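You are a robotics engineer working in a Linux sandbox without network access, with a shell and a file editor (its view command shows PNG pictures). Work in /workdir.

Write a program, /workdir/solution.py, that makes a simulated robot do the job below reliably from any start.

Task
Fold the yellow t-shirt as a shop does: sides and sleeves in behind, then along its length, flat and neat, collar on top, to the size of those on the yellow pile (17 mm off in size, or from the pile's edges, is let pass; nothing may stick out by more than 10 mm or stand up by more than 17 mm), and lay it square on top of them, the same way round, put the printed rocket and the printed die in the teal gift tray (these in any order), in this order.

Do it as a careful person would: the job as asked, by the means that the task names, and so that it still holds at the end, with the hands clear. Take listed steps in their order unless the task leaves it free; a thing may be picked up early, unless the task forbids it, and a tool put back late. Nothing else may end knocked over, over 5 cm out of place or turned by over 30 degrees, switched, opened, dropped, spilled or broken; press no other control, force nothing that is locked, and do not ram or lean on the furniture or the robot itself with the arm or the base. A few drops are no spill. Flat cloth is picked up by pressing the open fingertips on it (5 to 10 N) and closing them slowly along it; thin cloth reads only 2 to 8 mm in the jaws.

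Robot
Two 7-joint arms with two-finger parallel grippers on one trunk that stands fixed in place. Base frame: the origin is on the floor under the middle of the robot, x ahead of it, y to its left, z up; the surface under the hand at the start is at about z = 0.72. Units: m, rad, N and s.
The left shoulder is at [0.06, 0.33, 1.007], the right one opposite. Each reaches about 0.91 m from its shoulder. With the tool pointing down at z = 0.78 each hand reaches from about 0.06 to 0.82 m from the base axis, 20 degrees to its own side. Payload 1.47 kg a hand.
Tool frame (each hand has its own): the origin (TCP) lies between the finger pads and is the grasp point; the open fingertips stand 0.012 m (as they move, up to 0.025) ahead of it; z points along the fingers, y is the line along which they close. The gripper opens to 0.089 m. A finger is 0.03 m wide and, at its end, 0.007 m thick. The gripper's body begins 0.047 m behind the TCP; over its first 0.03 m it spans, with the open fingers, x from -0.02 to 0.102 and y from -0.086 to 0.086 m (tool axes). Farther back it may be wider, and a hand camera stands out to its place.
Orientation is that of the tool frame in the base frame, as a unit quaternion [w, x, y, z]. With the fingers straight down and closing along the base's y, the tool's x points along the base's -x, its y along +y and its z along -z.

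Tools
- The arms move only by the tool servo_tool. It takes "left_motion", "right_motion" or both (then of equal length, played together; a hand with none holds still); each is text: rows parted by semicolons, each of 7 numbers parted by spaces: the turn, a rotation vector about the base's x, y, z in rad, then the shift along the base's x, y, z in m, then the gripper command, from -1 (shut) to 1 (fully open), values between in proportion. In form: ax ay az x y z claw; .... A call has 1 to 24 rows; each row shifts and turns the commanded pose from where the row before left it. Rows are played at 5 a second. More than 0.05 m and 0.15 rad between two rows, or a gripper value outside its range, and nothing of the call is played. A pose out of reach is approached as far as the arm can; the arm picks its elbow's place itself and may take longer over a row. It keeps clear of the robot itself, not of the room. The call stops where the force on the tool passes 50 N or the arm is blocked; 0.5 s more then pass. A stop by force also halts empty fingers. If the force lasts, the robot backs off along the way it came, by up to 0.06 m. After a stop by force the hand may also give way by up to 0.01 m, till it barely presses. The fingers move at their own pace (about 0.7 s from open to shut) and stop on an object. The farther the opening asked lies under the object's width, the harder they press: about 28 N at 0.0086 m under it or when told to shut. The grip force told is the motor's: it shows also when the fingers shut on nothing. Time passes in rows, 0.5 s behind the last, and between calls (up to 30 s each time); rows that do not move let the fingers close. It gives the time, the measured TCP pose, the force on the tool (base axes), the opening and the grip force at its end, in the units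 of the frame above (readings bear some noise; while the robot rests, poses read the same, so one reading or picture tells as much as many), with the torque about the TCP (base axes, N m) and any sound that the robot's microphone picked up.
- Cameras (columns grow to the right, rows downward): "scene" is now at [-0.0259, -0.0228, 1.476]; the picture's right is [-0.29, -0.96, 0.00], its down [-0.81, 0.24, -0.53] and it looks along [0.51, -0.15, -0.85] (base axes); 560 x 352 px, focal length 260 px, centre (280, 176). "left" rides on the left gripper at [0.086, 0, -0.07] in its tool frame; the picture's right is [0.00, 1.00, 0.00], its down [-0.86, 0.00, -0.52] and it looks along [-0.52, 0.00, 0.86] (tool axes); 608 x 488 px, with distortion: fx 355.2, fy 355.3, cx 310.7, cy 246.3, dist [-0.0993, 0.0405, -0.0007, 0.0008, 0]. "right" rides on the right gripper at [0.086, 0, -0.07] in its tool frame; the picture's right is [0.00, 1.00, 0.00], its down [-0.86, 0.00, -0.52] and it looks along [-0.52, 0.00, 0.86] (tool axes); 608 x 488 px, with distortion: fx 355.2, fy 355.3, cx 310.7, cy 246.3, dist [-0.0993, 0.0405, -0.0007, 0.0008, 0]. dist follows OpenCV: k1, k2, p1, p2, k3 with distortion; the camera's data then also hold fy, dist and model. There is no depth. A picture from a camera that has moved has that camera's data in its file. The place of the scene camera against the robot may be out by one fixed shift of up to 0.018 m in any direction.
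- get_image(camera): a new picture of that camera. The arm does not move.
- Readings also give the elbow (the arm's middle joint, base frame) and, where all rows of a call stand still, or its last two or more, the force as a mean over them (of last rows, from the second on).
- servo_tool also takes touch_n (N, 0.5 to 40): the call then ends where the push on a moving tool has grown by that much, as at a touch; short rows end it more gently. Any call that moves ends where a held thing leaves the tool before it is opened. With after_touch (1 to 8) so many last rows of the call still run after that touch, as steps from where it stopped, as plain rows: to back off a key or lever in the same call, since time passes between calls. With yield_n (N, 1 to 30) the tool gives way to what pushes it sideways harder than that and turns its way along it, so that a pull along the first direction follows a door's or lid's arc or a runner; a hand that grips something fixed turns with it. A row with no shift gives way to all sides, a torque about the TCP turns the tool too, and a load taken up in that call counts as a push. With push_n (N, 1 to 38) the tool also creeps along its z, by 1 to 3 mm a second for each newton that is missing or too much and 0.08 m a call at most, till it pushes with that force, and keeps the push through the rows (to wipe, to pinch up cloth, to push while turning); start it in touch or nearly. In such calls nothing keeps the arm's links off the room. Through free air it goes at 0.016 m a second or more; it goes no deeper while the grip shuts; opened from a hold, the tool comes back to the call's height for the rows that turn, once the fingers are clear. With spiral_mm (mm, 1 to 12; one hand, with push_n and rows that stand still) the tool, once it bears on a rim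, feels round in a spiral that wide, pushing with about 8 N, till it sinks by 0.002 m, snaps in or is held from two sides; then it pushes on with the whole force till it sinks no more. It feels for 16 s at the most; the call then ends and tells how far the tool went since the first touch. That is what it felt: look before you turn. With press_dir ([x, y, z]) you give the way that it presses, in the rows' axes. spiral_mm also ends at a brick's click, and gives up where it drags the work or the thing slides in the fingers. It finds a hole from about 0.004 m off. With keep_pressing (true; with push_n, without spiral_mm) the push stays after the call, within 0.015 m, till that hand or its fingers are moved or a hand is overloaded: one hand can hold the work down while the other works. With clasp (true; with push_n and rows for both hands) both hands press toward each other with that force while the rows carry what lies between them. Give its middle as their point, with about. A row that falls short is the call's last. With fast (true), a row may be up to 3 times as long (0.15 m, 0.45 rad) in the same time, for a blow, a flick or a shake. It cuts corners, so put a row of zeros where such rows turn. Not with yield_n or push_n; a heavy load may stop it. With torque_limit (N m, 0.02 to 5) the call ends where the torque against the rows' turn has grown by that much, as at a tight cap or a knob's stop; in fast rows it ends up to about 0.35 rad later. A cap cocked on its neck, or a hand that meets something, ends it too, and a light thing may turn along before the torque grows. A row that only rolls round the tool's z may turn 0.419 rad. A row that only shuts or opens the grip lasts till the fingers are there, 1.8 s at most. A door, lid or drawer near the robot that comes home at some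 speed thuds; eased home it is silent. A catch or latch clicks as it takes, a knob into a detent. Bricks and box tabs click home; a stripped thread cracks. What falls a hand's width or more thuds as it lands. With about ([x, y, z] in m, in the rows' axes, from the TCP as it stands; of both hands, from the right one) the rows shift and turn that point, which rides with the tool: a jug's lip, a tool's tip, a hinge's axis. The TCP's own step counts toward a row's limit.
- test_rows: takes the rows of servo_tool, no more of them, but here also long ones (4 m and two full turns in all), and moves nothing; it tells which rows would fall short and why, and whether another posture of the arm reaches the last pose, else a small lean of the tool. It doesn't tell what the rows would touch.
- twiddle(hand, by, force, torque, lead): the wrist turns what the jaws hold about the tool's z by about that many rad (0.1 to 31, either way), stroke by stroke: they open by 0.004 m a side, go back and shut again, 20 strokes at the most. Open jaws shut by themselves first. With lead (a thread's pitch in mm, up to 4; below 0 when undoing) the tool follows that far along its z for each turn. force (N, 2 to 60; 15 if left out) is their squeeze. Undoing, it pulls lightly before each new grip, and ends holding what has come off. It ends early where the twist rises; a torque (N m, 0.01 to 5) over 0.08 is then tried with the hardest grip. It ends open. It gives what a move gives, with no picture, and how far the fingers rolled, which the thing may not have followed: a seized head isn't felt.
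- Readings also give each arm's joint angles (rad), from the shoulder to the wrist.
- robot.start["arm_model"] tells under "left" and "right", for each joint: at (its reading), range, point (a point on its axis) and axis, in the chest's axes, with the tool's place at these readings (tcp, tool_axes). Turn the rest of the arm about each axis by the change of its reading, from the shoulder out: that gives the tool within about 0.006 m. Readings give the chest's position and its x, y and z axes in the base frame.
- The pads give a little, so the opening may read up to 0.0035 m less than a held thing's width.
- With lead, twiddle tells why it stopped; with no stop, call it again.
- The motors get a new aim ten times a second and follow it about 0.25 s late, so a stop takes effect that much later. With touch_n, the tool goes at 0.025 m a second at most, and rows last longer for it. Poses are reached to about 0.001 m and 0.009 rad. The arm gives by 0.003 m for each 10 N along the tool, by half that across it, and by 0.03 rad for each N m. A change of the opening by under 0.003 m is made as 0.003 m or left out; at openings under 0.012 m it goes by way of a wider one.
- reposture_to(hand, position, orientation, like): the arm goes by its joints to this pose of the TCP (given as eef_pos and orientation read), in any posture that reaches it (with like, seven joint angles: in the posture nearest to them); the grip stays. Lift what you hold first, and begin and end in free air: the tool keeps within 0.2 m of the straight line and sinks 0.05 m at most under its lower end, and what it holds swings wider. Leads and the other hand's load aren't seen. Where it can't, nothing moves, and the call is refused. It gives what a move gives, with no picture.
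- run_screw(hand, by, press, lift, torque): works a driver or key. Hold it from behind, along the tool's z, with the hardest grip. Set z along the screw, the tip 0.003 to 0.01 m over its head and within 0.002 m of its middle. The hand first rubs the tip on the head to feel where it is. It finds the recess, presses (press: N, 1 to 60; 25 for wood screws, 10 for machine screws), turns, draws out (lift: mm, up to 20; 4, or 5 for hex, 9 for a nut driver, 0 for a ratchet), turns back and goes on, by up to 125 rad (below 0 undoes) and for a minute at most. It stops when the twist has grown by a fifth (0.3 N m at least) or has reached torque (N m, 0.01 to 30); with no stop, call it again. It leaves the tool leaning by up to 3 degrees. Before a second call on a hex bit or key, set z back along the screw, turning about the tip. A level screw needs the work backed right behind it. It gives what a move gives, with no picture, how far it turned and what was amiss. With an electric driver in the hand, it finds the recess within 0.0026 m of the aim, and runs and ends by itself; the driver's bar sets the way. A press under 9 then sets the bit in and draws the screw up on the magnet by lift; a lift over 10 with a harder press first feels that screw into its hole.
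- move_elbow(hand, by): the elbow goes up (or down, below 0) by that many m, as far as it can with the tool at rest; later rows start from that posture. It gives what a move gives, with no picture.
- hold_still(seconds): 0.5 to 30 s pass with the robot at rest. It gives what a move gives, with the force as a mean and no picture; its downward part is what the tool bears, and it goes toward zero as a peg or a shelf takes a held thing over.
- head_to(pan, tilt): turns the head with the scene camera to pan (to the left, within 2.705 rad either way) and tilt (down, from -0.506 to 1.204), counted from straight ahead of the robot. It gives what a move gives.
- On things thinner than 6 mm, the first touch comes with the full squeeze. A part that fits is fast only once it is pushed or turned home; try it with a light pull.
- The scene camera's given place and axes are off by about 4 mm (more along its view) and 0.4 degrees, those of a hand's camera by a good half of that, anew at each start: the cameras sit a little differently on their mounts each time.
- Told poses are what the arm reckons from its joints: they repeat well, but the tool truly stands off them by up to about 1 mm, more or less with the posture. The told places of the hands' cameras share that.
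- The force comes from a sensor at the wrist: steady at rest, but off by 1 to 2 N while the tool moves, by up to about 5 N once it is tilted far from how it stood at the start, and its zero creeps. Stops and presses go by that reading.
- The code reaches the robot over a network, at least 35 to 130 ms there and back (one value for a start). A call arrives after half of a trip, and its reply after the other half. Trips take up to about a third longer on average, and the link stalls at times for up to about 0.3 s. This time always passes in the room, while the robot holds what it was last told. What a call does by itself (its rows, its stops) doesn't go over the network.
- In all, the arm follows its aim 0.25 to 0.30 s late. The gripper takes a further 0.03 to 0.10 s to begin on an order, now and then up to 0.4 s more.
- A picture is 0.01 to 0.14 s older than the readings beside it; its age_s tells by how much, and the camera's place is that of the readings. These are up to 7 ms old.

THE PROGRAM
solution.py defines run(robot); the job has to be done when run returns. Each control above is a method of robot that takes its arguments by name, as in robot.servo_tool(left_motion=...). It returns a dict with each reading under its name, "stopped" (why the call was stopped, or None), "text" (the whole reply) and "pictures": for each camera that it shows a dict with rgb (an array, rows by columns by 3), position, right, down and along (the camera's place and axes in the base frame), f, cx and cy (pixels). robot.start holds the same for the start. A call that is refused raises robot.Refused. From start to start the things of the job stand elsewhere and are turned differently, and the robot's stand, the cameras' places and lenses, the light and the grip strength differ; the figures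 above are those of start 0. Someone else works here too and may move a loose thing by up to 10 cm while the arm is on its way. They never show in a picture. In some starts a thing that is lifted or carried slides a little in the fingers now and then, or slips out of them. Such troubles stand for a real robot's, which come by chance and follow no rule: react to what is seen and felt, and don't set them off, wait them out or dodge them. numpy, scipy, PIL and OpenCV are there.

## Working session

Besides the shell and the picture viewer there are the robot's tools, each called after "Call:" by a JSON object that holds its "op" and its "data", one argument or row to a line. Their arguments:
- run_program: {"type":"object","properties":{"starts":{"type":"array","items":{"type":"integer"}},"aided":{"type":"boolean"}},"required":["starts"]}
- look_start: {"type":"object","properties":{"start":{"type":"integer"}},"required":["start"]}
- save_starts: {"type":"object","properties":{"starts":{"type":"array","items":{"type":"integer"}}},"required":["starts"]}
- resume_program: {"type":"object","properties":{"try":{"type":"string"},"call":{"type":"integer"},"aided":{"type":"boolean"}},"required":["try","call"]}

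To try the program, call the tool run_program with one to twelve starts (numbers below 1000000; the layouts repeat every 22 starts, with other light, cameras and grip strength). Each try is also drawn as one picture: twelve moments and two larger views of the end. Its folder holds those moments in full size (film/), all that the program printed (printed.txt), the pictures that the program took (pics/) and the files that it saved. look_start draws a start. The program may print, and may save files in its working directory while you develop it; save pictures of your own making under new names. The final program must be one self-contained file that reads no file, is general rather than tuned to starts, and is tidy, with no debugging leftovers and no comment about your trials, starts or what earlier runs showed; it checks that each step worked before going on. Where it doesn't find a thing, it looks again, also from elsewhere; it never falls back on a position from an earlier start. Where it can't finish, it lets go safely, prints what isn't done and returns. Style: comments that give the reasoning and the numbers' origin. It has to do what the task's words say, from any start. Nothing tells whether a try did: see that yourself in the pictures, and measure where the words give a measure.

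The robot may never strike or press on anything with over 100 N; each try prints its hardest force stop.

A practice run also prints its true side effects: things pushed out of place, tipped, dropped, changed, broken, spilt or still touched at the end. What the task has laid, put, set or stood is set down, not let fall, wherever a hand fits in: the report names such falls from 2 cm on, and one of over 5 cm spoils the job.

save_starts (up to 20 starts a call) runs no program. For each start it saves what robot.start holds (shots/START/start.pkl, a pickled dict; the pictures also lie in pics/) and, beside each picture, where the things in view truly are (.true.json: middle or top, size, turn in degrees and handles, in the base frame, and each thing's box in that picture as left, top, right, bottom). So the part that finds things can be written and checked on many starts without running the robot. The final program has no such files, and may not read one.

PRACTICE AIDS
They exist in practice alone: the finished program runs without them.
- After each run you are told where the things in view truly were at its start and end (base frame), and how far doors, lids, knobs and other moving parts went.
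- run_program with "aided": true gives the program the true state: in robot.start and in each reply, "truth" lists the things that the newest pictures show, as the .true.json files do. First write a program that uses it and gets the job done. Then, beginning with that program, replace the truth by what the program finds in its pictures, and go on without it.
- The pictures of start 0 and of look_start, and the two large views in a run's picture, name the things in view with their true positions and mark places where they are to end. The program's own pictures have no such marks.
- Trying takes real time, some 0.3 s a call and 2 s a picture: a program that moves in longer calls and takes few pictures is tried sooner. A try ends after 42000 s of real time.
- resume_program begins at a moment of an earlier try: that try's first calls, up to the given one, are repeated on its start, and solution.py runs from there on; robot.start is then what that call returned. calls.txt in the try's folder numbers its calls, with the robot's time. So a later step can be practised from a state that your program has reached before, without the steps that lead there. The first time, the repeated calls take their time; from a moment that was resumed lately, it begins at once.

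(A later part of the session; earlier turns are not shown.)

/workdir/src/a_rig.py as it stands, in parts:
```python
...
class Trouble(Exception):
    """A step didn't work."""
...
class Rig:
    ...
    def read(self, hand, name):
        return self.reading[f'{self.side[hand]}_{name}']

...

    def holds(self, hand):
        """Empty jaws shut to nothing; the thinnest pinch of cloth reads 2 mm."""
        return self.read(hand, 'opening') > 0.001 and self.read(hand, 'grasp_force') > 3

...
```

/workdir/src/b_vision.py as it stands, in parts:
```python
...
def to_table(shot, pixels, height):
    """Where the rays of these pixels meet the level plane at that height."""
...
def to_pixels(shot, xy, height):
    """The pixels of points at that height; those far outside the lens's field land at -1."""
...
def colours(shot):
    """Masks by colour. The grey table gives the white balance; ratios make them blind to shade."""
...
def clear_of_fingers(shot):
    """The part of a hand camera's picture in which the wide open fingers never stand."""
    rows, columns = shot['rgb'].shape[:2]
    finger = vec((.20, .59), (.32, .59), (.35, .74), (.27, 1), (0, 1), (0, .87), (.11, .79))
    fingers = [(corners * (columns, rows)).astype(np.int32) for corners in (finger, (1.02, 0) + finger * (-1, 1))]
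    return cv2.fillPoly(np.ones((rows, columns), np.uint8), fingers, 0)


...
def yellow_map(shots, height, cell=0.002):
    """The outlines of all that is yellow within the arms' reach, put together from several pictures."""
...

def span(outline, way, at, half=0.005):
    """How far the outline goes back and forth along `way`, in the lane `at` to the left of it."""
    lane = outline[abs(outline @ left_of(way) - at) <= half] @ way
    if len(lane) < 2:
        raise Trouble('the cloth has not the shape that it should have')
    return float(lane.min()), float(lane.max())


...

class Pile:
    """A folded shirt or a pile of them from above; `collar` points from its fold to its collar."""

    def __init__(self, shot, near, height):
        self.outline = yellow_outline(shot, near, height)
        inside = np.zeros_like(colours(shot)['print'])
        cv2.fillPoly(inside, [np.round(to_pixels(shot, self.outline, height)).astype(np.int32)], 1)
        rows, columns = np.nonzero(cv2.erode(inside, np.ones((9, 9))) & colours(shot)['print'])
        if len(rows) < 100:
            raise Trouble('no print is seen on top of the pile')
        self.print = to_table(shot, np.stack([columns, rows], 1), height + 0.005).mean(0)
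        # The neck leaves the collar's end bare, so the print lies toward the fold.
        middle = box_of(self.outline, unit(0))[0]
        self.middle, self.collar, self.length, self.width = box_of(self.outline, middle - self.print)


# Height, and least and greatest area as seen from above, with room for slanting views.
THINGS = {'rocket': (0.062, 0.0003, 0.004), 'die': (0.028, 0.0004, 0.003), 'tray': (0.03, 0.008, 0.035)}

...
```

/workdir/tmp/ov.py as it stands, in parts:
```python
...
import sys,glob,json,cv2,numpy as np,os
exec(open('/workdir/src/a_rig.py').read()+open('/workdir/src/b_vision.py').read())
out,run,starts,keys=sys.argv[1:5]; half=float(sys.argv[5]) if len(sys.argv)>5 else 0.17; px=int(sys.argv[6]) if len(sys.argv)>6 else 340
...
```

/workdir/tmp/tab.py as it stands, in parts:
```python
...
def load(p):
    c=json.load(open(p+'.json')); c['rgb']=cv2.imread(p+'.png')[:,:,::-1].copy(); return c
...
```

```bash
cd /workdir && sed -n '/op3/,$p' tmp/main_r007.py | head -90; python3 - <<'E'
import json,glob,numpy as np
for f in sorted(glob.glob('/workdir/runs/011_start*/log.txt')):
    print(f.split('/')[-2], [l.strip()[:110] for l in open(f) if l.startswith(('PLAN','PILE','STATION','PACKAGE'))][:4])
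E
```

```text
    V=[dict(d=0.018,t2=0.0,op3='i',op4='A'),
       dict(d=0.025,t2=0.0,op3='i',op4='B'),
       dict(d=0.018,t2=0.12,op3='ii',op4='A'),
       dict(d=0.025,t2=0.12,op3='ii',op4='B'),
       dict(d=0.018,t2=0.0,cuff=1,op3='i',op4='A',top3=0.13),
       dict(d=0.025,t2=0.12,cuff=1,op3='ii',op4='A',top3=0.13),
       dict(d=0.014,t2=0.12,cuff=1,op3='i',op4='A',t4=0.15),
       dict(d=0.022,t2=0.25,op3='ii',op4='A',t4=0.15),
       dict(d=0.022,t2=0.12,rel2=0.4,op3='i',op4='A',d4=0.045,top3=0.04),
       dict(d=0.022,t2=0.0,rel2=0.4,cuff=1,op3='ii',op4='B',top3=0.04),
       dict(d=0.03,t2=0.12,op3='i',op4='A',d4=0.022,t4=0.5),
       dict(d=0.014,t2=0.0,op3='ii',op4='A',d4=0.045)][k]
    p=dict(cuff=0,rel2=0.0,top3=0.075,d4=0.032,t4=0.35); p.update(V)
    b=Bot(robot); b.say(p)
    try: job(b,robot,p)
    except RuntimeError as e: print(e)
def job(b,robot,p):
    sh=[t for t in robot.start['truth'] if t['name']=='yellow t-shirt'][0]
    c=np.array(sh['own_corners'])[:,:2]; hem=(c[0]+c[1])/2; v=np.array(sh['neck'][:2])-hem; v/=np.linalg.norm(v)
    u=A(-v[1],v[0]); X=A(1,0); Y=A(0,1)
    O,P='left','right'
    W=0.091
    po=hem+W*u+0.018*v; pp=hem+W*u+0.398*v
    qo=pose(po,0.007,yaw_for(O,po,azim(v)),gap=0.04); qp=pose(pp,0.007,yaw_for(P,pp,azim(v)),gap=0.04)
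    b.go(left=up(qo,h=0.2,dxy=(0.05,0.15)),right=up(qp,h=0.2,dxy=(-0.08,-0.12)))
    b.go(left=up(qo,h=0.06),right=up(qp,h=0.06),tag='hover'); b.trim(O,P)
    b.go(left=qo,right=qp,step=0.03)
    b.go(kw=dict(push_n=7),n=2,**{h:up(b.q[h],-0.0005) for h in HANDS});b.rep('pressed')
    b.go(kw=dict(push_n=7),n=[4,2],tag='pinch',**{h:[up(b.q[h],gap=0,dxy=-0.018*u),up(b.q[h],gap=0,dxy=-0.019*u)] for h in HANDS})
    def pair(mid,ang,h,lean,gap=0):
        d=unit(ang)*0.19; a=ang-azim(v)
        return (pose(mid-d,h,qo[3]+a,lean,gap),pose(mid+d,h,qp[3]+a,lean,gap))
    mid=(po+pp)/2-0.019*u
    xf=0.355; ym=0.012-0.208
    def go2(ws,**k): return b.go(left=[w[0] for w in ws],right=[w[1] for w in ws],**k)
    go2([pair(mid,azim(v),0.05,(0,0)),pair(mid+A(0.05,-0.06),-0.6,0.35,(0.25,-0.1)),pair(A(xf+0.385,ym),-PI/2,0.335,(0.7,0))],tag='turned')
    go2([pair(A(xf+0.03,ym),-PI/2,0.03,(0,0)),pair(A(xf,ym),-PI/2,0.013,(0,0)),pair(A(xf,ym),-PI/2,0.016,(0,0),0.025),pair(A(xf-0.04,ym),-PI/2,0.045,(0,0),0.025)],step=[0.045,0.03,0.02,0.02],n=[1,2,3,2],tag='laid')
    def look(name,xy,height=0.42,tilt=0.35):
        b.go(**{P:up(b.q[P],h=max(0.12,b.q[P][2]))})
        b.go(left=pose((0.40,0.2),0.2,PI/2,(0,0),OPEN),right=view(P,xy,height,0,tilt),tag='look'); b.trim(O,P)
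        return b.pic(P,name)
    b.go(left=up(b.q[O],0.08))
    C=outline(look('v1',(0.52,-0.2)),(0.45,-0.2))
    f1=np.median([C[abs(C[:,1]-y)<0.004,0].min() for y in (-0.1,-0.15,-0.2,-0.25)])
    hc=C[np.argmax(C@A(1,1))]; hc[0]=C[abs(C[:,1]-(hc[1]-0.018))<0.004,0].max()
    sl=C[np.argmax(C[:,0])]
    xm=f1+0.183+0.003
    b.say('f1',f1,'hc',hc,'sl',sl)
    d=p['d']
    g={O:(hc-0.016*Y,-X,d,0.012,p['t2'],0.004,yaw_for(O,hc,-PI/2))}
    if p['cuff']:
        n=-unit(0.56); e=sl+unit(0.56+PI/2)*0.018-n*0.001
        g[P]=(e,n,d,0.012,p['t2'],0.004,yaw_for(P,sl,PI/2+0.56))
    else: g[P]=(sl+0.006*Y,-X,d+0.004,0.010,p['t2'],0.004,yaw_for(P,sl,PI/2))
    edge_pinch(b,g,tag='pinch2')
    b.pic(O,'l4');b.pic(P,'r4')
    ws={}
    for h in HANDS:
        q=b.q[h]; r=q[0]-xm
        ws[h]=arc(q,A(xm-r+0.006,q[1]),0.016 if h==O else 0.022,0.55*r,X*p['rel2'],q[3]-(1.12 if h==P and p['cuff'] else 0))
    b.go(tag='fold2',**ws)
    b.pic(O,'l5');b.pic(P,'r5')
    b.go(n=[3,2],step=0.02,tag='rel2',**{h:[up(b.q[h],0.002,gap=0.025),up(b.q[h],0.02,gap=0.025,dxy=(-0.035,0))] for h in HANDS})
    b.go(left=up(b.q[O],0.08))
    C=outline(look('v2',(0.5,-0.2)),(0.42,-0.2))
    S=C[(C[:,1]<-0.05)&(C[:,1]>-0.35)]; xc=(S[:,0].min()+S[:,0].max())/2
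    M=C[abs(C[:,0]-xc)<0.012]; yh=M[:,1].max(); yn=M[:,1].min()
    b.say('strip',S[:,0].min(),S[:,0].max(),'hem',yh,'neck',yn)
    if p['op3']=='i':
        e=A(xc,yn); n=Y; th=0.004; land=yh+0.002
    else: e=A(xc,yh); n=-Y; th=0.007; land=yn+0.002
    d=0.022
    edge_pinch(b,{P:(e,n,d,0.012,0.12,th,yaw_for(P,e,0))},tag='pinch3')
    b.pic(P,'r6')
    end=A(xc,land)-n*(d+0.004)
    w=arc(b.q[P],end,0.028,p['top3'],-n*0.3,N=10)
    b.go(right=w[:6],step=0.04); b.pic('scene','s7'); b.pic(O,'l7')
    b.go(right=w[6:],step=0.04,tag='fold3'); b.pic(P,'r7')
    b.go(n=[3,2],step=0.02,tag='rel3',right=[up(b.q[P],0.002,gap=0.025),up(b.q[P],0.02,gap=0.025,dxy=n*0.035)])
    cy=(land+(yh+yn)/2)/2
    C=outline(look('v3',(0.52,cy),0.33),(xc,cy),0.735)
    pile=[t for t in b.r.get_image(camera=P)['truth'] if 'folded' in t['name']]
    pc=A(0.472,-0.544); pd=unit(0.052)
    C=C[C[:,1]>-0.45]
    S=C[abs(C[:,1]-cy)<0.06]; xc=(S[:,0].min()+S[:,0].max())/2
    M=C[abs(C[:,0]-xc)<0.012]
    f=-n if p['op4']=='A' else n
    e=M[np.argmax(M@f)]; e[0]=xc
    b.say('package',S[:,0].min(),S[:,0].max(),M[:,1].min(),M[:,1].max())
    faceup=p['op3']=='i'
011_start11 ['PLAN [ 0.345 -0.252] -80.0 crowding 0.0 hang 0.35179440532820605']
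011_start17 ['PLAN [ 0.33  -0.324] -75.0 crowding 0.0 hang 0.34841621551690816', 'PACKAGE [ 0.385 -0.198] -74.54687595367434 (0.22267380658200522, 0.24844533905551358) fill 0.8462949893891615', 'PILE [ 0.569 -0.684] 175.28377532958984 0.21574775816276015 0.1775235837592959 print -0.016492818644045476 -0.', 'STATION (array([ 0.42 , -0.428]), array([-0.94 , -0.342]))']
011_start18 ['PLAN [ 0.39  -0.212] -75.0 crowding 0.0 hang 0.3530761389540692', 'PACKAGE [ 0.426 -0.109] -73.66203117370604 (0.21965322133453954, 0.20019296944241444) fill 0.9303712547613541', 'PILE [ 0.472 -0.546] 3.821075916290283 0.21940664531311987 0.1802213557106781 print -0.01694946183005693 0.003', 'STATION (array([ 0.48 , -0.332]), array([0.985, 0.174]))']
011_start2 ['PLAN [ 0.33  -0.212] -75.0 crowding 0.0 hang 0.3517690873975114', 'PACKAGE [ 0.382 -0.099] -82.40008068084718 (0.2225315715384645, 0.21226044020623358) fill 0.8799706727008141', 'PILE [ 0.714 -0.478] 151.41506576538086 0.2216172337704 0.18286506336142888 print -0.0171337303201697 -0.00266', 'STATION (array([ 0.42 , -0.332]), array([-0.966, -0.259]))']
011_start22 ['PLAN [ 0.345 -0.244] -80.0 crowding 0.0 hang 0.3515247642969702', 'PACKAGE [ 0.394 -0.142] -82.74847602844238 (0.21701690129856557, 0.19913945565923918) fill 0.9302065891358245', 'PILE [ 0.498 -0.614] 1.4738025665283203 0.21763628728667944 0.18079948643044197 print -0.016548504004118385 0.', 'STATION (array([ 0.48 , -0.364]), array([0.996, 0.087]))']
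011_start25 ['PLAN [ 0.345 -0.204] -80.0 crowding 0.0 hang 0.35326536014347076']
011_start26 ['PLAN [ 0.33  -0.308] -75.0 crowding 0.0 hang 0.3512862585053103', 'PACKAGE [ 0.37  -0.199] -78.86947250366215 (0.21878488101054253, 0.20027145181445394) fill 0.9184526740365863', 'PILE [ 0.601 -0.7  ] 167.05390167236328 0.22055719577217492 0.1806635608021681 print -0.017528477600200584 -0.', 'STATION (array([ 0.42, -0.42]), array([-0.985, -0.174]))']
011_start41 ['PLAN [ 0.36  -0.188] -80.0 crowding 0.0 hang 0.35011482312034714', 'PACKAGE [ 0.402 -0.098] -78.45471858978271 (0.21359054488000756, 0.1869469366805142) fill 0.9448162027704811', 'PILE [ 0.636 -0.673] 6.712991237640381 0.21720355795137675 0.17928152598409453 print -0.01663508611750787 0.00', 'STATION (array([ 0.46 , -0.324]), array([0.94 , 0.342]))']
011_start51 ['PLAN [ 0.345 -0.292] -75.0 crowding 0.0 hang 0.35257672124848305', 'PACKAGE [ 0.402 -0.182] -75.9646520614624 (0.2274228614019035, 0.1947392516251898) fill 0.9018645778694725', 'PILE [ 0.647 -0.647] -19.49520111083984 0.22148992497762154 0.1815824588217269 print -0.01705693628626754 0.00', 'STATION (array([ 0.44 , -0.412]), array([0.996, 0.087]))']
011_start53 ['PLAN [ 0.33  -0.324] -75.0 crowding 0.0 hang 0.34945731949995074']
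011_start58 ['PLAN [ 0.36  -0.188] -80.0 crowding 0.0 hang 0.3486058954561714', 'PACKAGE [ 0.407 -0.096] -79.96555137634279 (0.21586033121266002, 0.1915857612674967) fill 0.921776741302388', 'PILE [ 0.569 -0.581] -5.252700805664049 0.21819985920531382 0.1807261614525295 print -0.016572078662702324 0.0', 'STATION (array([ 0.46 , -0.324]), array([0.94 , 0.342]))']
011_start60 ['PLAN [ 0.345 -0.204] -80.0 crowding 0.0 hang 0.3515010750020682']
```

View /workdir/runs/007_start18/film.png

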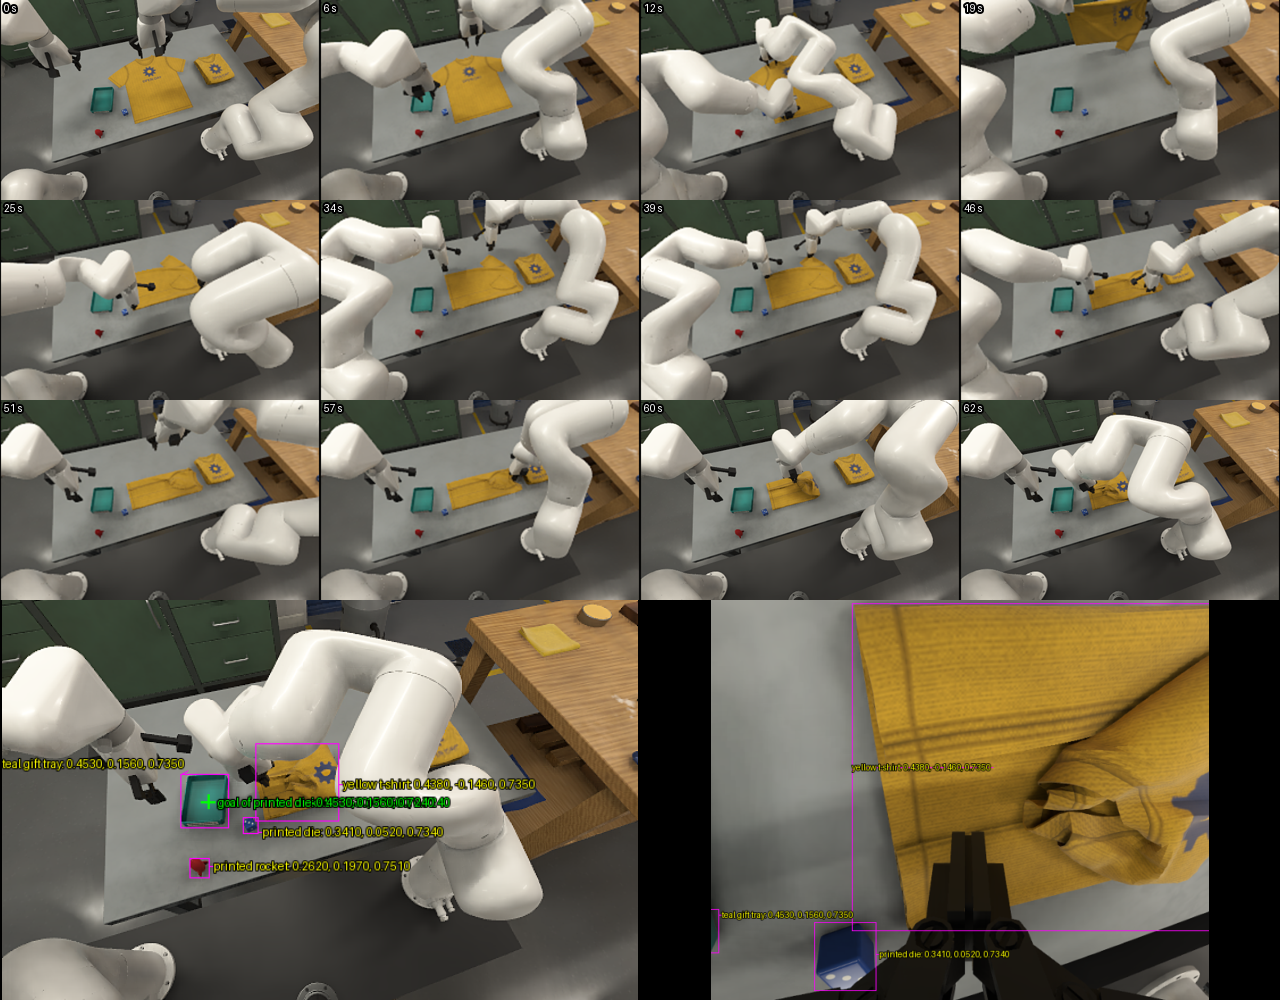

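```bash
cd /workdir && for s in 11 25 60; do echo == $s; grep -v '^  File\|^    [a-z]' runs/011_start$s/log.txt | tail -14 | cut -c1-230; done; echo; for s in 18 22 26 58; do grep '^PIC' runs/011_start$s/log.txt | sed 's/shirt_onto_pile-//' | cut -c1-150 | sed -n 5,18p; echo; done
```

```text
== 11
      i [ 0.34  -0.1    0.112  3.148  0.002 -0.004] F=[-0.1, -0.1, -0.2] o=0.04 g=0.0
      o [ 0.724 -0.108  0.084 -3.136 -0.     0.004] F=[0.0, 0.5, -0.6] o=0.04 g=0.0 
   TEXT ['left hand out of reach, approached as far as the arm can: row 1 (row 1: the arm would meet the other arm; short by 0.029 m and 0.0 rad)']
 17.9   61 shirt_onto_pile.turn_over.take_fold_line.hover n=2
      i [ 0.34  -0.1    0.111  3.148  0.    -0.002] F=[-0.3, 0.2, -0.5] o=0.04 g=0.0
      o [ 0.725 -0.108  0.085 -3.136  0.002  0.004] F=[-0.1, 0.1, -0.2] o=0.04 g=0.1 
   TEXT ['stops so far: 1', 'stopped in row 1 (left hand): the arm was blocked (arm near the other arm); the commanded pose is now the measured one']
Traceback (most recent call last):
<run_path>.Trouble: stopped in row 1 (left hand): the arm was blocked (arm near the other arm); the commanded pose is now the measured one
== 25
109.8 1765 shirt_onto_pile.fold_in_length.hover n=1
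      i [ 0.435  0.005  0.058  3.329  0.036 -0.196] F=[0.0, -0.2, 0.2] o=0.04 g=0.1
      o [ 0.295 -0.014  0.087  0.183  0.038 -0.2  ] F=[-0.1, -0.3, 0.1] o=0.0408 g=0.0 
   TEXT ['left hand out of reach, approached as far as the arm can: row 1 (row 1: the arm would meet the other arm; short by 0.029 m and 0.0 rad)']
110.7 1768 shirt_onto_pile.fold_in_length.hover n=1
      i [ 0.435  0.005  0.059  3.329  0.036 -0.196] F=[0.0, 0.2, 0.1] o=0.04 g=0.2
      o [ 0.295 -0.013  0.082  0.183  0.036 -0.2  ] F=[0.0, -0.2, 0.2] o=0.0408 g=0.1 
   TEXT ['left hand out of reach, approached as far as the arm can: row 1 (row 1: the arm would meet the other arm; short by 0.024 m and 0.0 rad)']
Traceback (most recent call last):
<run_path>.Trouble: an arm cannot get where it is needed
== 60
      i [ 0.457  0.002  0.025  3.312 -0.002 -0.   ] F=[-0.7, 0.3, 0.1] o=0.0 g=23.5
      o [ 0.297 -0.008  0.026  0.168 -0.002  0.002] F=[-0.1, 0.1, 0.1] o=0.0 g=2.8
143.1 2172 shirt_onto_pile.fold_in_length.pinch n=2
      i [ 0.458  0.001  0.008  3.314 -0.002 -0.   ] F=[-0.5, 0.1, 0.4] o=0.0 g=23.0
      o [ 0.298 -0.008  0.01   0.168 -0.004  0.002] F=[0.2, 0.0, 0.2] o=0.0 g=2.4
144.8 2213 shirt_onto_pile.fold_in_length.pinch.let_go n=5
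      i [ 0.451  0.036  0.028  3.314 -0.002 -0.   ] F=[-0.6, 0.2, -0.1] o=0.0248 g=0.1
      o [ 0.292  0.027  0.03   0.168 -0.004  0.002] F=[0.6, 0.0, -0.2] o=0.0256 g=0.1
146.0 2216 shirt_onto_pile.fold_in_length.pinch.let_go.rise n=3
      i [ 0.451  0.037  0.129  3.314 -0.002 -0.   ] F=[-0.9, 0.1, -0.1] o=0.0248 g=0.0
      o [ 0.292  0.027  0.131  0.168 -0.     0.004] F=[-0.4, 0.0, 0.0] o=0.0256 g=0.2
Traceback (most recent call last):
<run_path>.Missed: a pinch took no cloth

PIC p05_fold_second_side ('yellow t', [0.476, -0.208, 0.724], None, 0.742)
PIC p06_fold_in_length ('yellow t', [0.455, -0.212, 0.726], None, 0.745) ('folded y', [0.472, -0.544, 0.751], -87.0, None)
PIC p07_fold_in_length ('yellow t', [0.414, -0.073, 0.745], None, 0.851) ('folded y', [0.472, -0.544, 0.751], -87.0, None) ('folded y', [0.482, -0.538
PIC p08_fold_in_length ('yellow t', [0.414, -0.073, 0.745], None, 0.851) ('folded y', [0.472, -0.544, 0.751], -87.0, None) ('folded y', [0.482, -0.538
PIC p09_see_package ('yellow t', [0.42, -0.097, 0.731], None, 0.752)
PIC p10_see_pile ('yellow t', [0.42, -0.097, 0.731], None, 0.752) ('folded y', [0.472, -0.544, 0.751], -87.0, None) ('folded y', [0.482, -0.538, 0.73]
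PIC p11_see_pile ('yellow t', [0.42, -0.097, 0.731], None, 0.752) ('folded y', [0.482, -0.338, 0.751], -82.0, None) ('folded y', [0.494, -0.345, 0.73]
PIC p12_lay_on_pile ('yellow t', [0.593, -0.324, 0.919], None, 1.019) ('folded y', [0.482, -0.338, 0.751], -82.0, None) ('folded y', [0.494, -0.345, 0
PIC p14_lay_on_pile ('yellow t', [0.45, -0.345, 0.775], None, 0.8) ('folded y', [0.482, -0.338, 0.751], -82.0, None) ('folded y', [0.494, -0.345, 0.73
PIC p15_see_pile ('yellow t', [0.448, -0.345, 0.774], None, 0.801) ('folded y', [0.482, -0.338, 0.751], -82.0, None) ('folded y', [0.494, -0.345, 0.73
PIC p16_side_view ('yellow t', [0.448, -0.345, 0.774], None, 0.801) ('folded y', [0.482, -0.338, 0.751], -82.0, None) ('folded y', [0.494, -0.345, 0.7
PIC p17_return_pile-see_pile ('yellow t', [0.43, -0.534, 0.774], None, 0.801) ('folded y', [0.465, -0.531, 0.751], -89.0, None) ('folded y', [0.479, -
PIC p18_return_pile-see_pile ('yellow t', [0.429, -0.537, 0.774], None, 0.801) ('folded y', [0.464, -0.535, 0.751], -90.0, None) ('folded y', [0.475, 
PIC p19_return_pile-see_pile ('yellow t', [0.428, -0.537, 0.774], None, 0.801) ('folded y', [0.464, -0.535, 0.751], -90.0, None) ('folded y', [0.475, 

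PIC p05_turn_over-take_fold_line-seen_at ('yellow t', [0.561, -0.192, 0.723], None, 0.751)
PIC p06_fold_second_side ('yellow t', [0.432, -0.246, 0.724], None, 0.739)
PIC p07_fold_in_length ('yellow t', [0.414, -0.245, 0.726], None, 0.745)
PIC p08_fold_in_length ('yellow t', [0.39, -0.11, 0.744], None, 0.848)
PIC p09_fold_in_length ('yellow t', [0.39, -0.11, 0.744], None, 0.848)
PIC p10_see_package ('yellow t', [0.393, -0.136, 0.731], None, 0.756)
PIC p11_see_pile ('yellow t', [0.393, -0.136, 0.731], None, 0.756) ('folded y', [0.497, -0.616, 0.751], -88.0, None) ('folded y', [0.507, -0.612, 0.73
PIC p12_see_pile ('yellow t', [0.393, -0.136, 0.731], None, 0.756) ('folded y', [0.48, -0.369, 0.751], -85.0, None) ('folded y', [0.492, -0.363, 0.73]
PIC p13_lay_on_pile ('yellow t', [0.588, -0.353, 0.899], None, 1.008) ('folded y', [0.48, -0.369, 0.751], -85.0, None) ('folded y', [0.492, -0.363, 0.
PIC p15_lay_on_pile ('yellow t', [0.467, -0.365, 0.773], None, 0.799) ('folded y', [0.48, -0.369, 0.751], -85.0, None) ('folded y', [0.492, -0.363, 0.
PIC p16_see_pile ('yellow t', [0.467, -0.365, 0.772], None, 0.799) ('folded y', [0.48, -0.369, 0.751], -85.0, None) ('folded y', [0.492, -0.363, 0.73]
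PIC p17_side_view ('yellow t', [0.467, -0.365, 0.772], None, 0.799) ('folded y', [0.492, -0.363, 0.73], -87.0, None) ('folded y', [0.48, -0.369, 0.751
PIC p18_return_pile-see_pile ('yellow t', [0.485, -0.605, 0.772], None, 0.799) ('folded y', [0.497, -0.61, 0.751], -90.0, None) ('folded y', [0.508, -
PIC p19_fill_tray-find ('yellow t', [0.485, -0.605, 0.772], None, 0.799) ('folded y', [0.497, -0.61, 0.751], -90.0, None) ('folded y', [0.508, -0.605,

PIC p05_turn_over-take_fold_line-seen_at ('yellow t', [0.542, 0.26, 0.724], None, 0.756)
PIC p06_fold_second_side ('yellow t', [0.406, 0.269, 0.725], None, 0.74)
PIC p07_fold_in_length ('yellow t', [0.387, 0.276, 0.727], None, 0.745)
PIC p08_fold_in_length ('yellow t', [0.36, 0.169, 0.746], None, 0.845)
PIC p09_fold_in_length ('yellow t', [0.36, 0.169, 0.746], None, 0.846)
PIC p10_see_package ('yellow t', [0.37, 0.191, 0.734], None, 0.761)
PIC p11_see_pile ('yellow t', [0.37, 0.191, 0.734], None, 0.761) ('folded y', [0.601, 0.702, 0.751], 102.0, None) ('folded y', [0.591, 0.689, 0.73], 9
PIC p12_see_pile ('yellow t', [0.37, 0.191, 0.734], None, 0.761) ('folded y', [0.426, 0.425, 0.751], 79.0, None) ('folded y', [0.418, 0.428, 0.73], 77
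PIC p13_lay_on_pile ('yellow t', [0.313, 0.447, 0.906], None, 1.013) ('folded y', [0.426, 0.425, 0.751], 79.0, None) ('folded y', [0.418, 0.428, 0.73]
PIC p15_lay_on_pile ('yellow t', [0.442, 0.424, 0.775], None, 0.804) ('folded y', [0.426, 0.425, 0.751], 79.0, None) ('folded y', [0.418, 0.428, 0.73]
PIC p16_see_pile ('yellow t', [0.442, 0.424, 0.774], None, 0.8) ('folded y', [0.426, 0.425, 0.751], 79.0, None) ('folded y', [0.418, 0.428, 0.73], 77.
PIC p17_side_view ('yellow t', [0.442, 0.424, 0.774], None, 0.8) ('folded y', [0.418, 0.428, 0.73], 77.0, None) ('folded y', [0.426, 0.425, 0.751], 79
PIC p18_return_pile-see_pile ('yellow t', [0.615, 0.696, 0.773], None, 0.799) ('folded y', [0.601, 0.689, 0.751], 106.0, None) ('folded y', [0.594, 0.
PIC p19_fill_tray-find ('yellow t', [0.615, 0.696, 0.773], None, 0.799) ('folded y', [0.601, 0.689, 0.751], 106.0, None) ('folded y', [0.594, 0.675, 0

PIC p05_fold_second_side ('yellow t', [0.447, -0.195, 0.724], None, 0.738)
PIC p06_fold_in_length ('yellow t', [0.424, -0.197, 0.726], None, 0.743)
PIC p07_fold_in_length ('yellow t', [0.4, -0.057, 0.743], None, 0.843)
PIC p08_fold_in_length ('yellow t', [0.4, -0.057, 0.743], None, 0.843)
PIC p09_see_package ('yellow t', [0.409, -0.085, 0.731], None, 0.757)
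PIC p10_see_pile ('yellow t', [0.409, -0.085, 0.731], None, 0.757) ('folded y', [0.572, -0.584, 0.751], -96.0, None) ('folded y', [0.582, -0.586, 0.73
PIC p11_see_pile ('yellow t', [0.409, -0.085, 0.731], None, 0.757) ('folded y', [0.471, -0.328, 0.748], -73.0, None) ('folded y', [0.547, -0.423, 0.73
PIC p12_see_pile ('yellow t', [0.409, -0.085, 0.731], None, 0.757) ('folded y', [0.471, -0.328, 0.748], -73.0, None) ('folded y', [0.547, -0.423, 0.73
PIC p13_lay_on_pile ('yellow t', [0.612, -0.349, 0.906], None, 1.018) ('folded y', [0.471, -0.328, 0.748], -73.0, None) ('folded y', [0.547, -0.423, 0
PIC p15_lay_on_pile ('yellow t', [0.491, -0.39, 0.771], None, 0.797) ('folded y', [0.471, -0.328, 0.748], -73.0, None) ('folded y', [0.547, -0.423, 0.
PIC p16_see_pile ('yellow t', [0.491, -0.39, 0.769], None, 0.793) ('folded y', [0.471, -0.328, 0.748], -73.0, None) ('folded y', [0.547, -0.423, 0.73]
PIC p17_side_view ('yellow t', [0.491, -0.39, 0.769], None, 0.793) ('folded y', [0.471, -0.328, 0.748], -73.0, None) ('folded y', [0.547, -0.423, 0.73
PIC p18_return_pile-see_pile ('yellow t', [0.55, -0.521, 0.753], None, 0.807) ('folded y', [0.547, -0.423, 0.73], -85.0, None) ('folded y', [0.471, -0
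```

```bash
cd /workdir && cp src/c_steps.py tmp/c_steps_r011.py && python3 - <<'E'
import re
a=open('src/a_rig.py').read()
a=a.replace("return self.read(hand, 'opening') > 0.001 and self.read(hand, 'grasp_force') > 3","return self.read(hand, 'opening') > least")
a=a.replace("def holds(self, hand):","def holds(self, hand, least=0.001):")
open('src/a_rig.py','w').write(a)

b=open('src/b_vision.py').read()
b=b.replace('''def span(outline, way, at, half=0.005):''','''def near_edge(shots, limit):
    """The x of the table's near edge: the one step in brightness short of `limit` that runs all across."""
    x, y = np.arange(0.14, limit + 0.01, 0.002), np.arange(-0.42, 0.421, 0.01)
    steps = []
    for slant in (-0.04, -0.02, 0, 0.02, 0.04):
        grid = np.stack(np.broadcast_arrays(x[None] + slant * y[:, None], y[:, None]), -1)
        lanes = []
        for shot in shots:
            pixels = to_pixels(shot, grid, 0)
            seen = cv2.remap(clear_of_fingers(shot), pixels, None, cv2.INTER_NEAREST) > 0
            light = np.log(cv2.remap(shot['rgb'].astype(np.float32), pixels, None, cv2.INTER_LINEAR) + 8)
            lanes.append(np.where(seen[:, 4:] & seen[:, :-4], abs(light[:, 4:] - light[:, :-4]).mean(2), np.nan))
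        lanes = np.ma.masked_invalid(np.concatenate(lanes))
        steps.append(np.where(lanes.count(0) > 25, np.ma.median(lanes, 0).filled(0), 0))
    strength = np.max(steps, 0)
    say('EDGE', strength.max(), x[2:-2][strength > 0.6 * strength.max()])
    return float(x[2:-2][strength > 0.6 * strength.max()].max()) if strength.max() > 0.1 else limit


def span(outline, way, at, half=0.005):''')
b=b[:b.index('class Pile:')]+'''class Pile:
    """A folded shirt or a pile of them from above; `collar` points from its fold to its collar."""

    def __init__(self, middle, collar, length=0.0, width=0.0):
        self.middle, self.collar, self.length, self.width = middle, collar, length, width


def print_of(shot, outline, height):
    """The middle of the print on a folded shirt."""
    inside = np.zeros_like(colours(shot)['print'])
    cv2.fillPoly(inside, [np.round(to_pixels(shot, outline, height)).astype(np.int32)], 1)
    rows, columns = np.nonzero(cv2.erode(inside, np.ones((9, 9))) & colours(shot)['print'])
    if len(rows) < 100:
        raise Trouble('no print is seen on top of the pile')
    return to_table(shot, np.stack([columns, rows], 1), height + 0.005).mean(0)


'''+b[b.index('# Height, and least and greatest'):]
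open('src/b_vision.py','w').write(b)
E
cat > tmp/edge_test.py <<'E'
import sys,glob,json,cv2,numpy as np
exec(open('/workdir/src/a_rig.py').read()+open('/workdir/src/b_vision.py').read())
def say(*a): print('   ',*a,end=' ')
np.set_printoptions(precision=3)
for d in sorted(glob.glob('/workdir/runs/011_*')+glob.glob('/workdir/runs/009_*')):
    shots=[]
    for f in sorted(glob.glob(d+'/p0[1-4]*.json')):
        j=json.load(open(f)); s={a:(np.array(v) if a in('position','right','down','along') else v) for a,v in j.items()}
        s['rgb']=cv2.imread(f[:-5]+'.png')[:,:,::-1]; shots.append(s)
    o=max(yellow_map(shots,0.004),key=area_of)
    print(d[-12:], round(o[:,0].min(),3), near_edge(shots,o[:,0].min()))
E
python3 tmp/edge_test.py
```

```text
    EDGE 0.90193516 [0.152 0.154 0.156 0.188 0.19  0.192 0.252 0.254 0.256] /009_start11 0.32 0.2560000000000001
    EDGE 0.99612653 [0.188 0.19  0.192 0.194 0.254 0.256] /009_start16 0.466 0.2560000000000001
    EDGE 1.0009062 [0.154 0.156 0.158 0.188 0.19  0.192 0.198 0.206] /009_start17 0.412 0.20600000000000007
    EDGE 1.1932263 [0.184 0.186 0.188] s/009_start2 0.378 0.18800000000000006
    EDGE 1.0868036 [0.182 0.184 0.186 0.188 0.2   0.202] s/009_start4 0.39 0.20200000000000007
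    EDGE 0.88028604 [0.152 0.154 0.188 0.19 ] s/009_start7 0.394 0.19000000000000006
    EDGE 0.8972305 [0.152 0.154 0.156 0.188 0.19  0.192 0.252 0.254 0.256] /011_start11 0.32 0.2560000000000001
    EDGE 1.0065138 [0.154 0.156 0.158 0.188 0.19  0.192 0.194] /011_start17 0.414 0.19400000000000006
    EDGE 1.0431086 [0.152 0.154 0.186 0.188 0.19  0.196 0.198 0.204] /011_start18 0.268 0.20400000000000007
    EDGE 1.1987191 [0.184 0.186 0.188] s/011_start2 0.378 0.18800000000000006
    EDGE 0.88278925 [0.15  0.186 0.188 0.25  0.252] /011_start22 0.356 0.2520000000000001
    EDGE 0.71104467 [0.156 0.184 0.186 0.188 0.19  0.192 0.194 0.196 0.198 0.202] /011_start25 0.324 0.20200000000000007
    EDGE 1.1428132 [0.18  0.182 0.184 0.186] /011_start26 0.386 0.18600000000000005
    EDGE 0.8987139 [0.148 0.15  0.186 0.188 0.302] /011_start41 0.318 0.30200000000000016
    EDGE 0.9143478 [0.148 0.15  0.184 0.186 0.188 0.3   0.302] /011_start51 0.39 0.30200000000000016
    EDGE 0.8734137 [0.148 0.15  0.152 0.184 0.186 0.188 0.19  0.192 0.194 0.196 0.202] /011_start53 0.36 0.20200000000000007
    EDGE 0.8408791 [0.186 0.188 0.192 0.194 0.196 0.198] /011_start58 0.23 0.19800000000000006
    EDGE 0.76704085 [0.154 0.188 0.19  0.192 0.194 0.252 0.254 0.256] /011_start60 0.464 0.2560000000000001
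```

```bash
cd /workdir && cat > tmp/edge_view.py <<'E'
import sys,glob,json,cv2,numpy as np
exec(open('/workdir/src/a_rig.py').read()+open('/workdir/src/b_vision.py').read())
rows=[]
for d in ['011_start2','011_start17','009_start7','011_start26','011_start58','011_start18']:
    t=[]
    for f in sorted(glob.glob('/workdir/runs/'+d+'/p0[1-2]*.json')):
        j=json.load(open(f)); s={a:(np.array(v) if a in('position','right','down','along') else v) for a,v in j.items()}
        im=cv2.imread(f[:-5]+'.png')
        x=np.arange(0.40,0.10,-0.002); y=s['position'][1]+np.arange(0.55,-0.55,-0.002)
        g=np.stack(np.broadcast_arrays(x[:,None],y[None]),-1)
        v=cv2.remap(im,to_pixels(s,g,0),None,cv2.INTER_LINEAR)
        for xx in (0.15,0.2,0.25,0.3): r=int((0.4-xx)/0.002); v[r,:15]=(0,0,255); cv2.putText(v,str(xx),(16,r+4),0,0.35,(0,0,255))
        cv2.putText(v,d,(200,12),0,0.4,(255,0,0)); t.append(v)
    rows.append(np.hstack(t))
cv2.imwrite('/workdir/tmp/a.png',np.vstack(rows))
E
python3 tmp/edge_view.py
```

```text
(no output)
```

View /workdir/tmp/a.png

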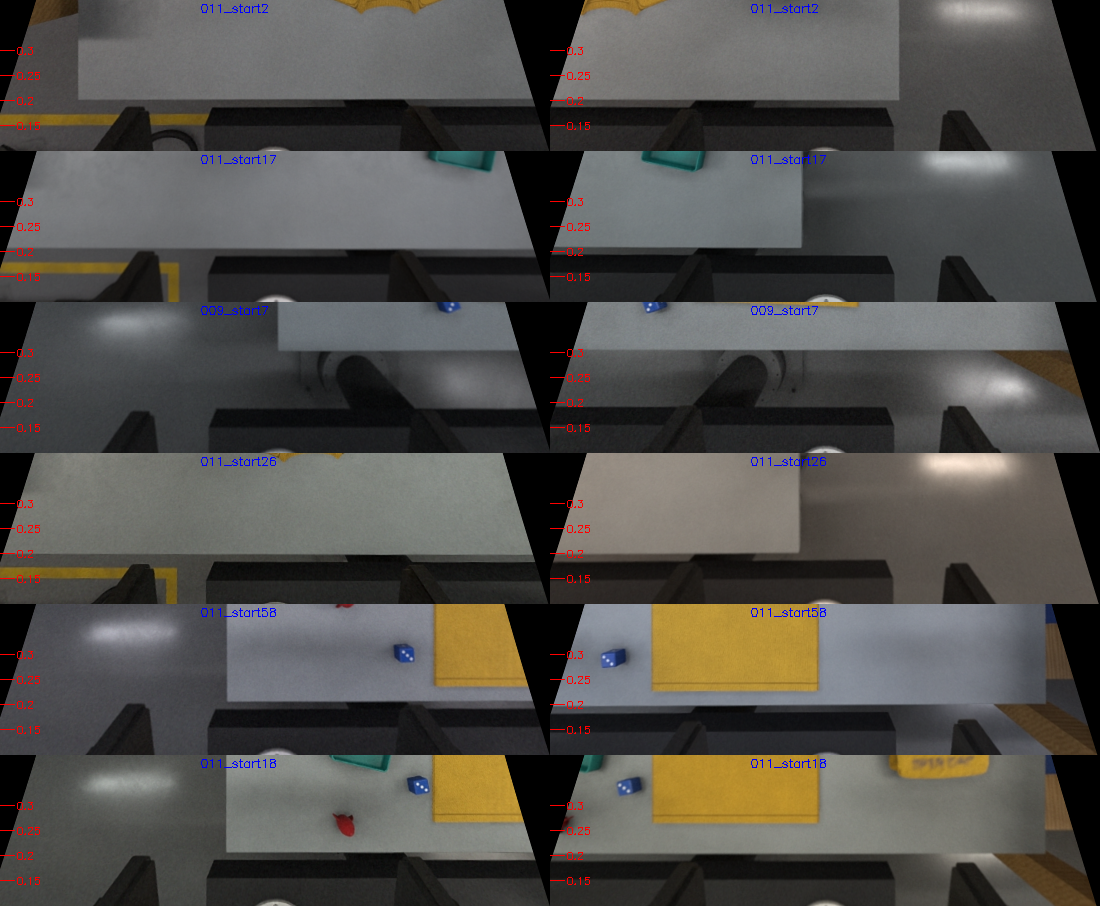

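```bash
cd /workdir && python3 - <<'E'
b=open('src/b_vision.py').read()
i=b.index('def near_edge'); j=b.index('def span(')
b=b[:i]+'''def near_edge(shots, limit):
    """The x of the table's near edge: the farthest step in brightness, short of `limit`, that runs
    all across. The table's own shading changes by under 3 % in 8 mm; its edge by 25 % or more."""
    x, y = np.arange(0.14, limit, 0.002), np.arange(-0.35, 0.351, 0.01)
    edges = []
    for slant in (-0.03, 0, 0.03):
        grid = np.stack(np.broadcast_arrays(x[None] + slant * y[:, None], y[:, None]), -1)
        lanes = []
        for shot in shots:
            pixels = to_pixels(shot, grid, 0)
            seen = cv2.remap(clear_of_fingers(shot), pixels, None, cv2.INTER_NEAREST) > 0
            light = np.log(cv2.remap(shot['rgb'].astype(np.float32), pixels, None, cv2.INTER_LINEAR) + 8)
            lanes.append(np.where(seen[:, 4:] & seen[:, :-4], abs(light[:, 4:] - light[:, :-4]).mean(2), np.nan))
        lanes = np.ma.masked_invalid(np.concatenate(lanes))
        edges += list(x[2:-2][(lanes.count(0) > 25) & (np.ma.median(lanes, 0).filled(0) > 0.15)])
    return float(max(edges, default=limit))


'''+b[j:]
open('src/b_vision.py','w').write(b)
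E
python3 tmp/edge_test.py
```

```text
/009_start11 0.32 0.2580000000000001
/009_start16 0.466 0.2580000000000001
/009_start17 0.412 0.21200000000000008
s/009_start2 0.378 0.20600000000000007
s/009_start4 0.39 0.20400000000000007
s/009_start7 0.394 0.30800000000000016
/011_start11 0.32 0.2600000000000001
/011_start17 0.414 0.21200000000000008
/011_start18 0.268 0.20800000000000007
s/011_start2 0.378 0.20600000000000007
/011_start22 0.356 0.2580000000000001
/011_start25 0.324 0.21000000000000008
/011_start26 0.386 0.20200000000000007
/011_start41 0.318 0.31200000000000017
/011_start51 0.39 0.30400000000000016
/011_start53 0.36 0.20600000000000007
/011_start58 0.23 0.20400000000000007
/011_start60 0.464 0.2580000000000001
```

```bash
cd /workdir && ls runs/011_start2 runs/011_start2/film | tr '\n' ' ' | cut -c1-1500; python3 -c "
import cv2,numpy as np
a=[cv2.imread(f'runs/011_start{s}/film.png')[600:] for s in (2,58,22)]
cv2.imwrite('tmp/a.png',np.vstack(a))"
```

```text
runs/011_start2: calls.txt film film.png log.txt p01_shirt_onto_pile.json p01_shirt_onto_pile.png p02_shirt_onto_pile.json p02_shirt_onto_pile.png p03_shirt_onto_pile.json p03_shirt_onto_pile.png p04_shirt_onto_pile.json p04_shirt_onto_pile.png p05_shirt_onto_pile-turn_over-take_fold_line-seen_at.json p05_shirt_onto_pile-turn_over-take_fold_line-seen_at.png p06_shirt_onto_pile-fold_second_side.json p06_shirt_onto_pile-fold_second_side.png p07_shirt_onto_pile-fold_in_length.json p07_shirt_onto_pile-fold_in_length.png p08_shirt_onto_pile-fold_in_length.json p08_shirt_onto_pile-fold_in_length.png p09_shirt_onto_pile-fold_in_length.json p09_shirt_onto_pile-fold_in_length.png p10_shirt_onto_pile-see_package.json p10_shirt_onto_pile-see_package.png p11_shirt_onto_pile-see_pile.json p11_shirt_onto_pile-see_pile.png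 p12_shirt_onto_pile-see_pile.json p12_shirt_onto_pile-see_pile.png p13_shirt_onto_pile-lay_on_pile.json p13_shirt_onto_pile-lay_on_pile.png p14_head.png p15_shirt_onto_pile-lay_on_pile.json p15_shirt_onto_pile-lay_on_pile.png p16_shirt_onto_pile-see_pile.json p16_shirt_onto_pile-see_pile.png p17_shirt_onto_pile-side_view.json p17_shirt_onto_pile-side_view.png pics printed.txt solution.py  runs/011_start2/film: 00_0s.png 01_14s.png 02_31s.png 03_42s.png 04_59s.png 05_71s.png 06_88s.png 07_99s.png 08_122s.png 09_136s.png 10_166s.png 11_182s.png 
```

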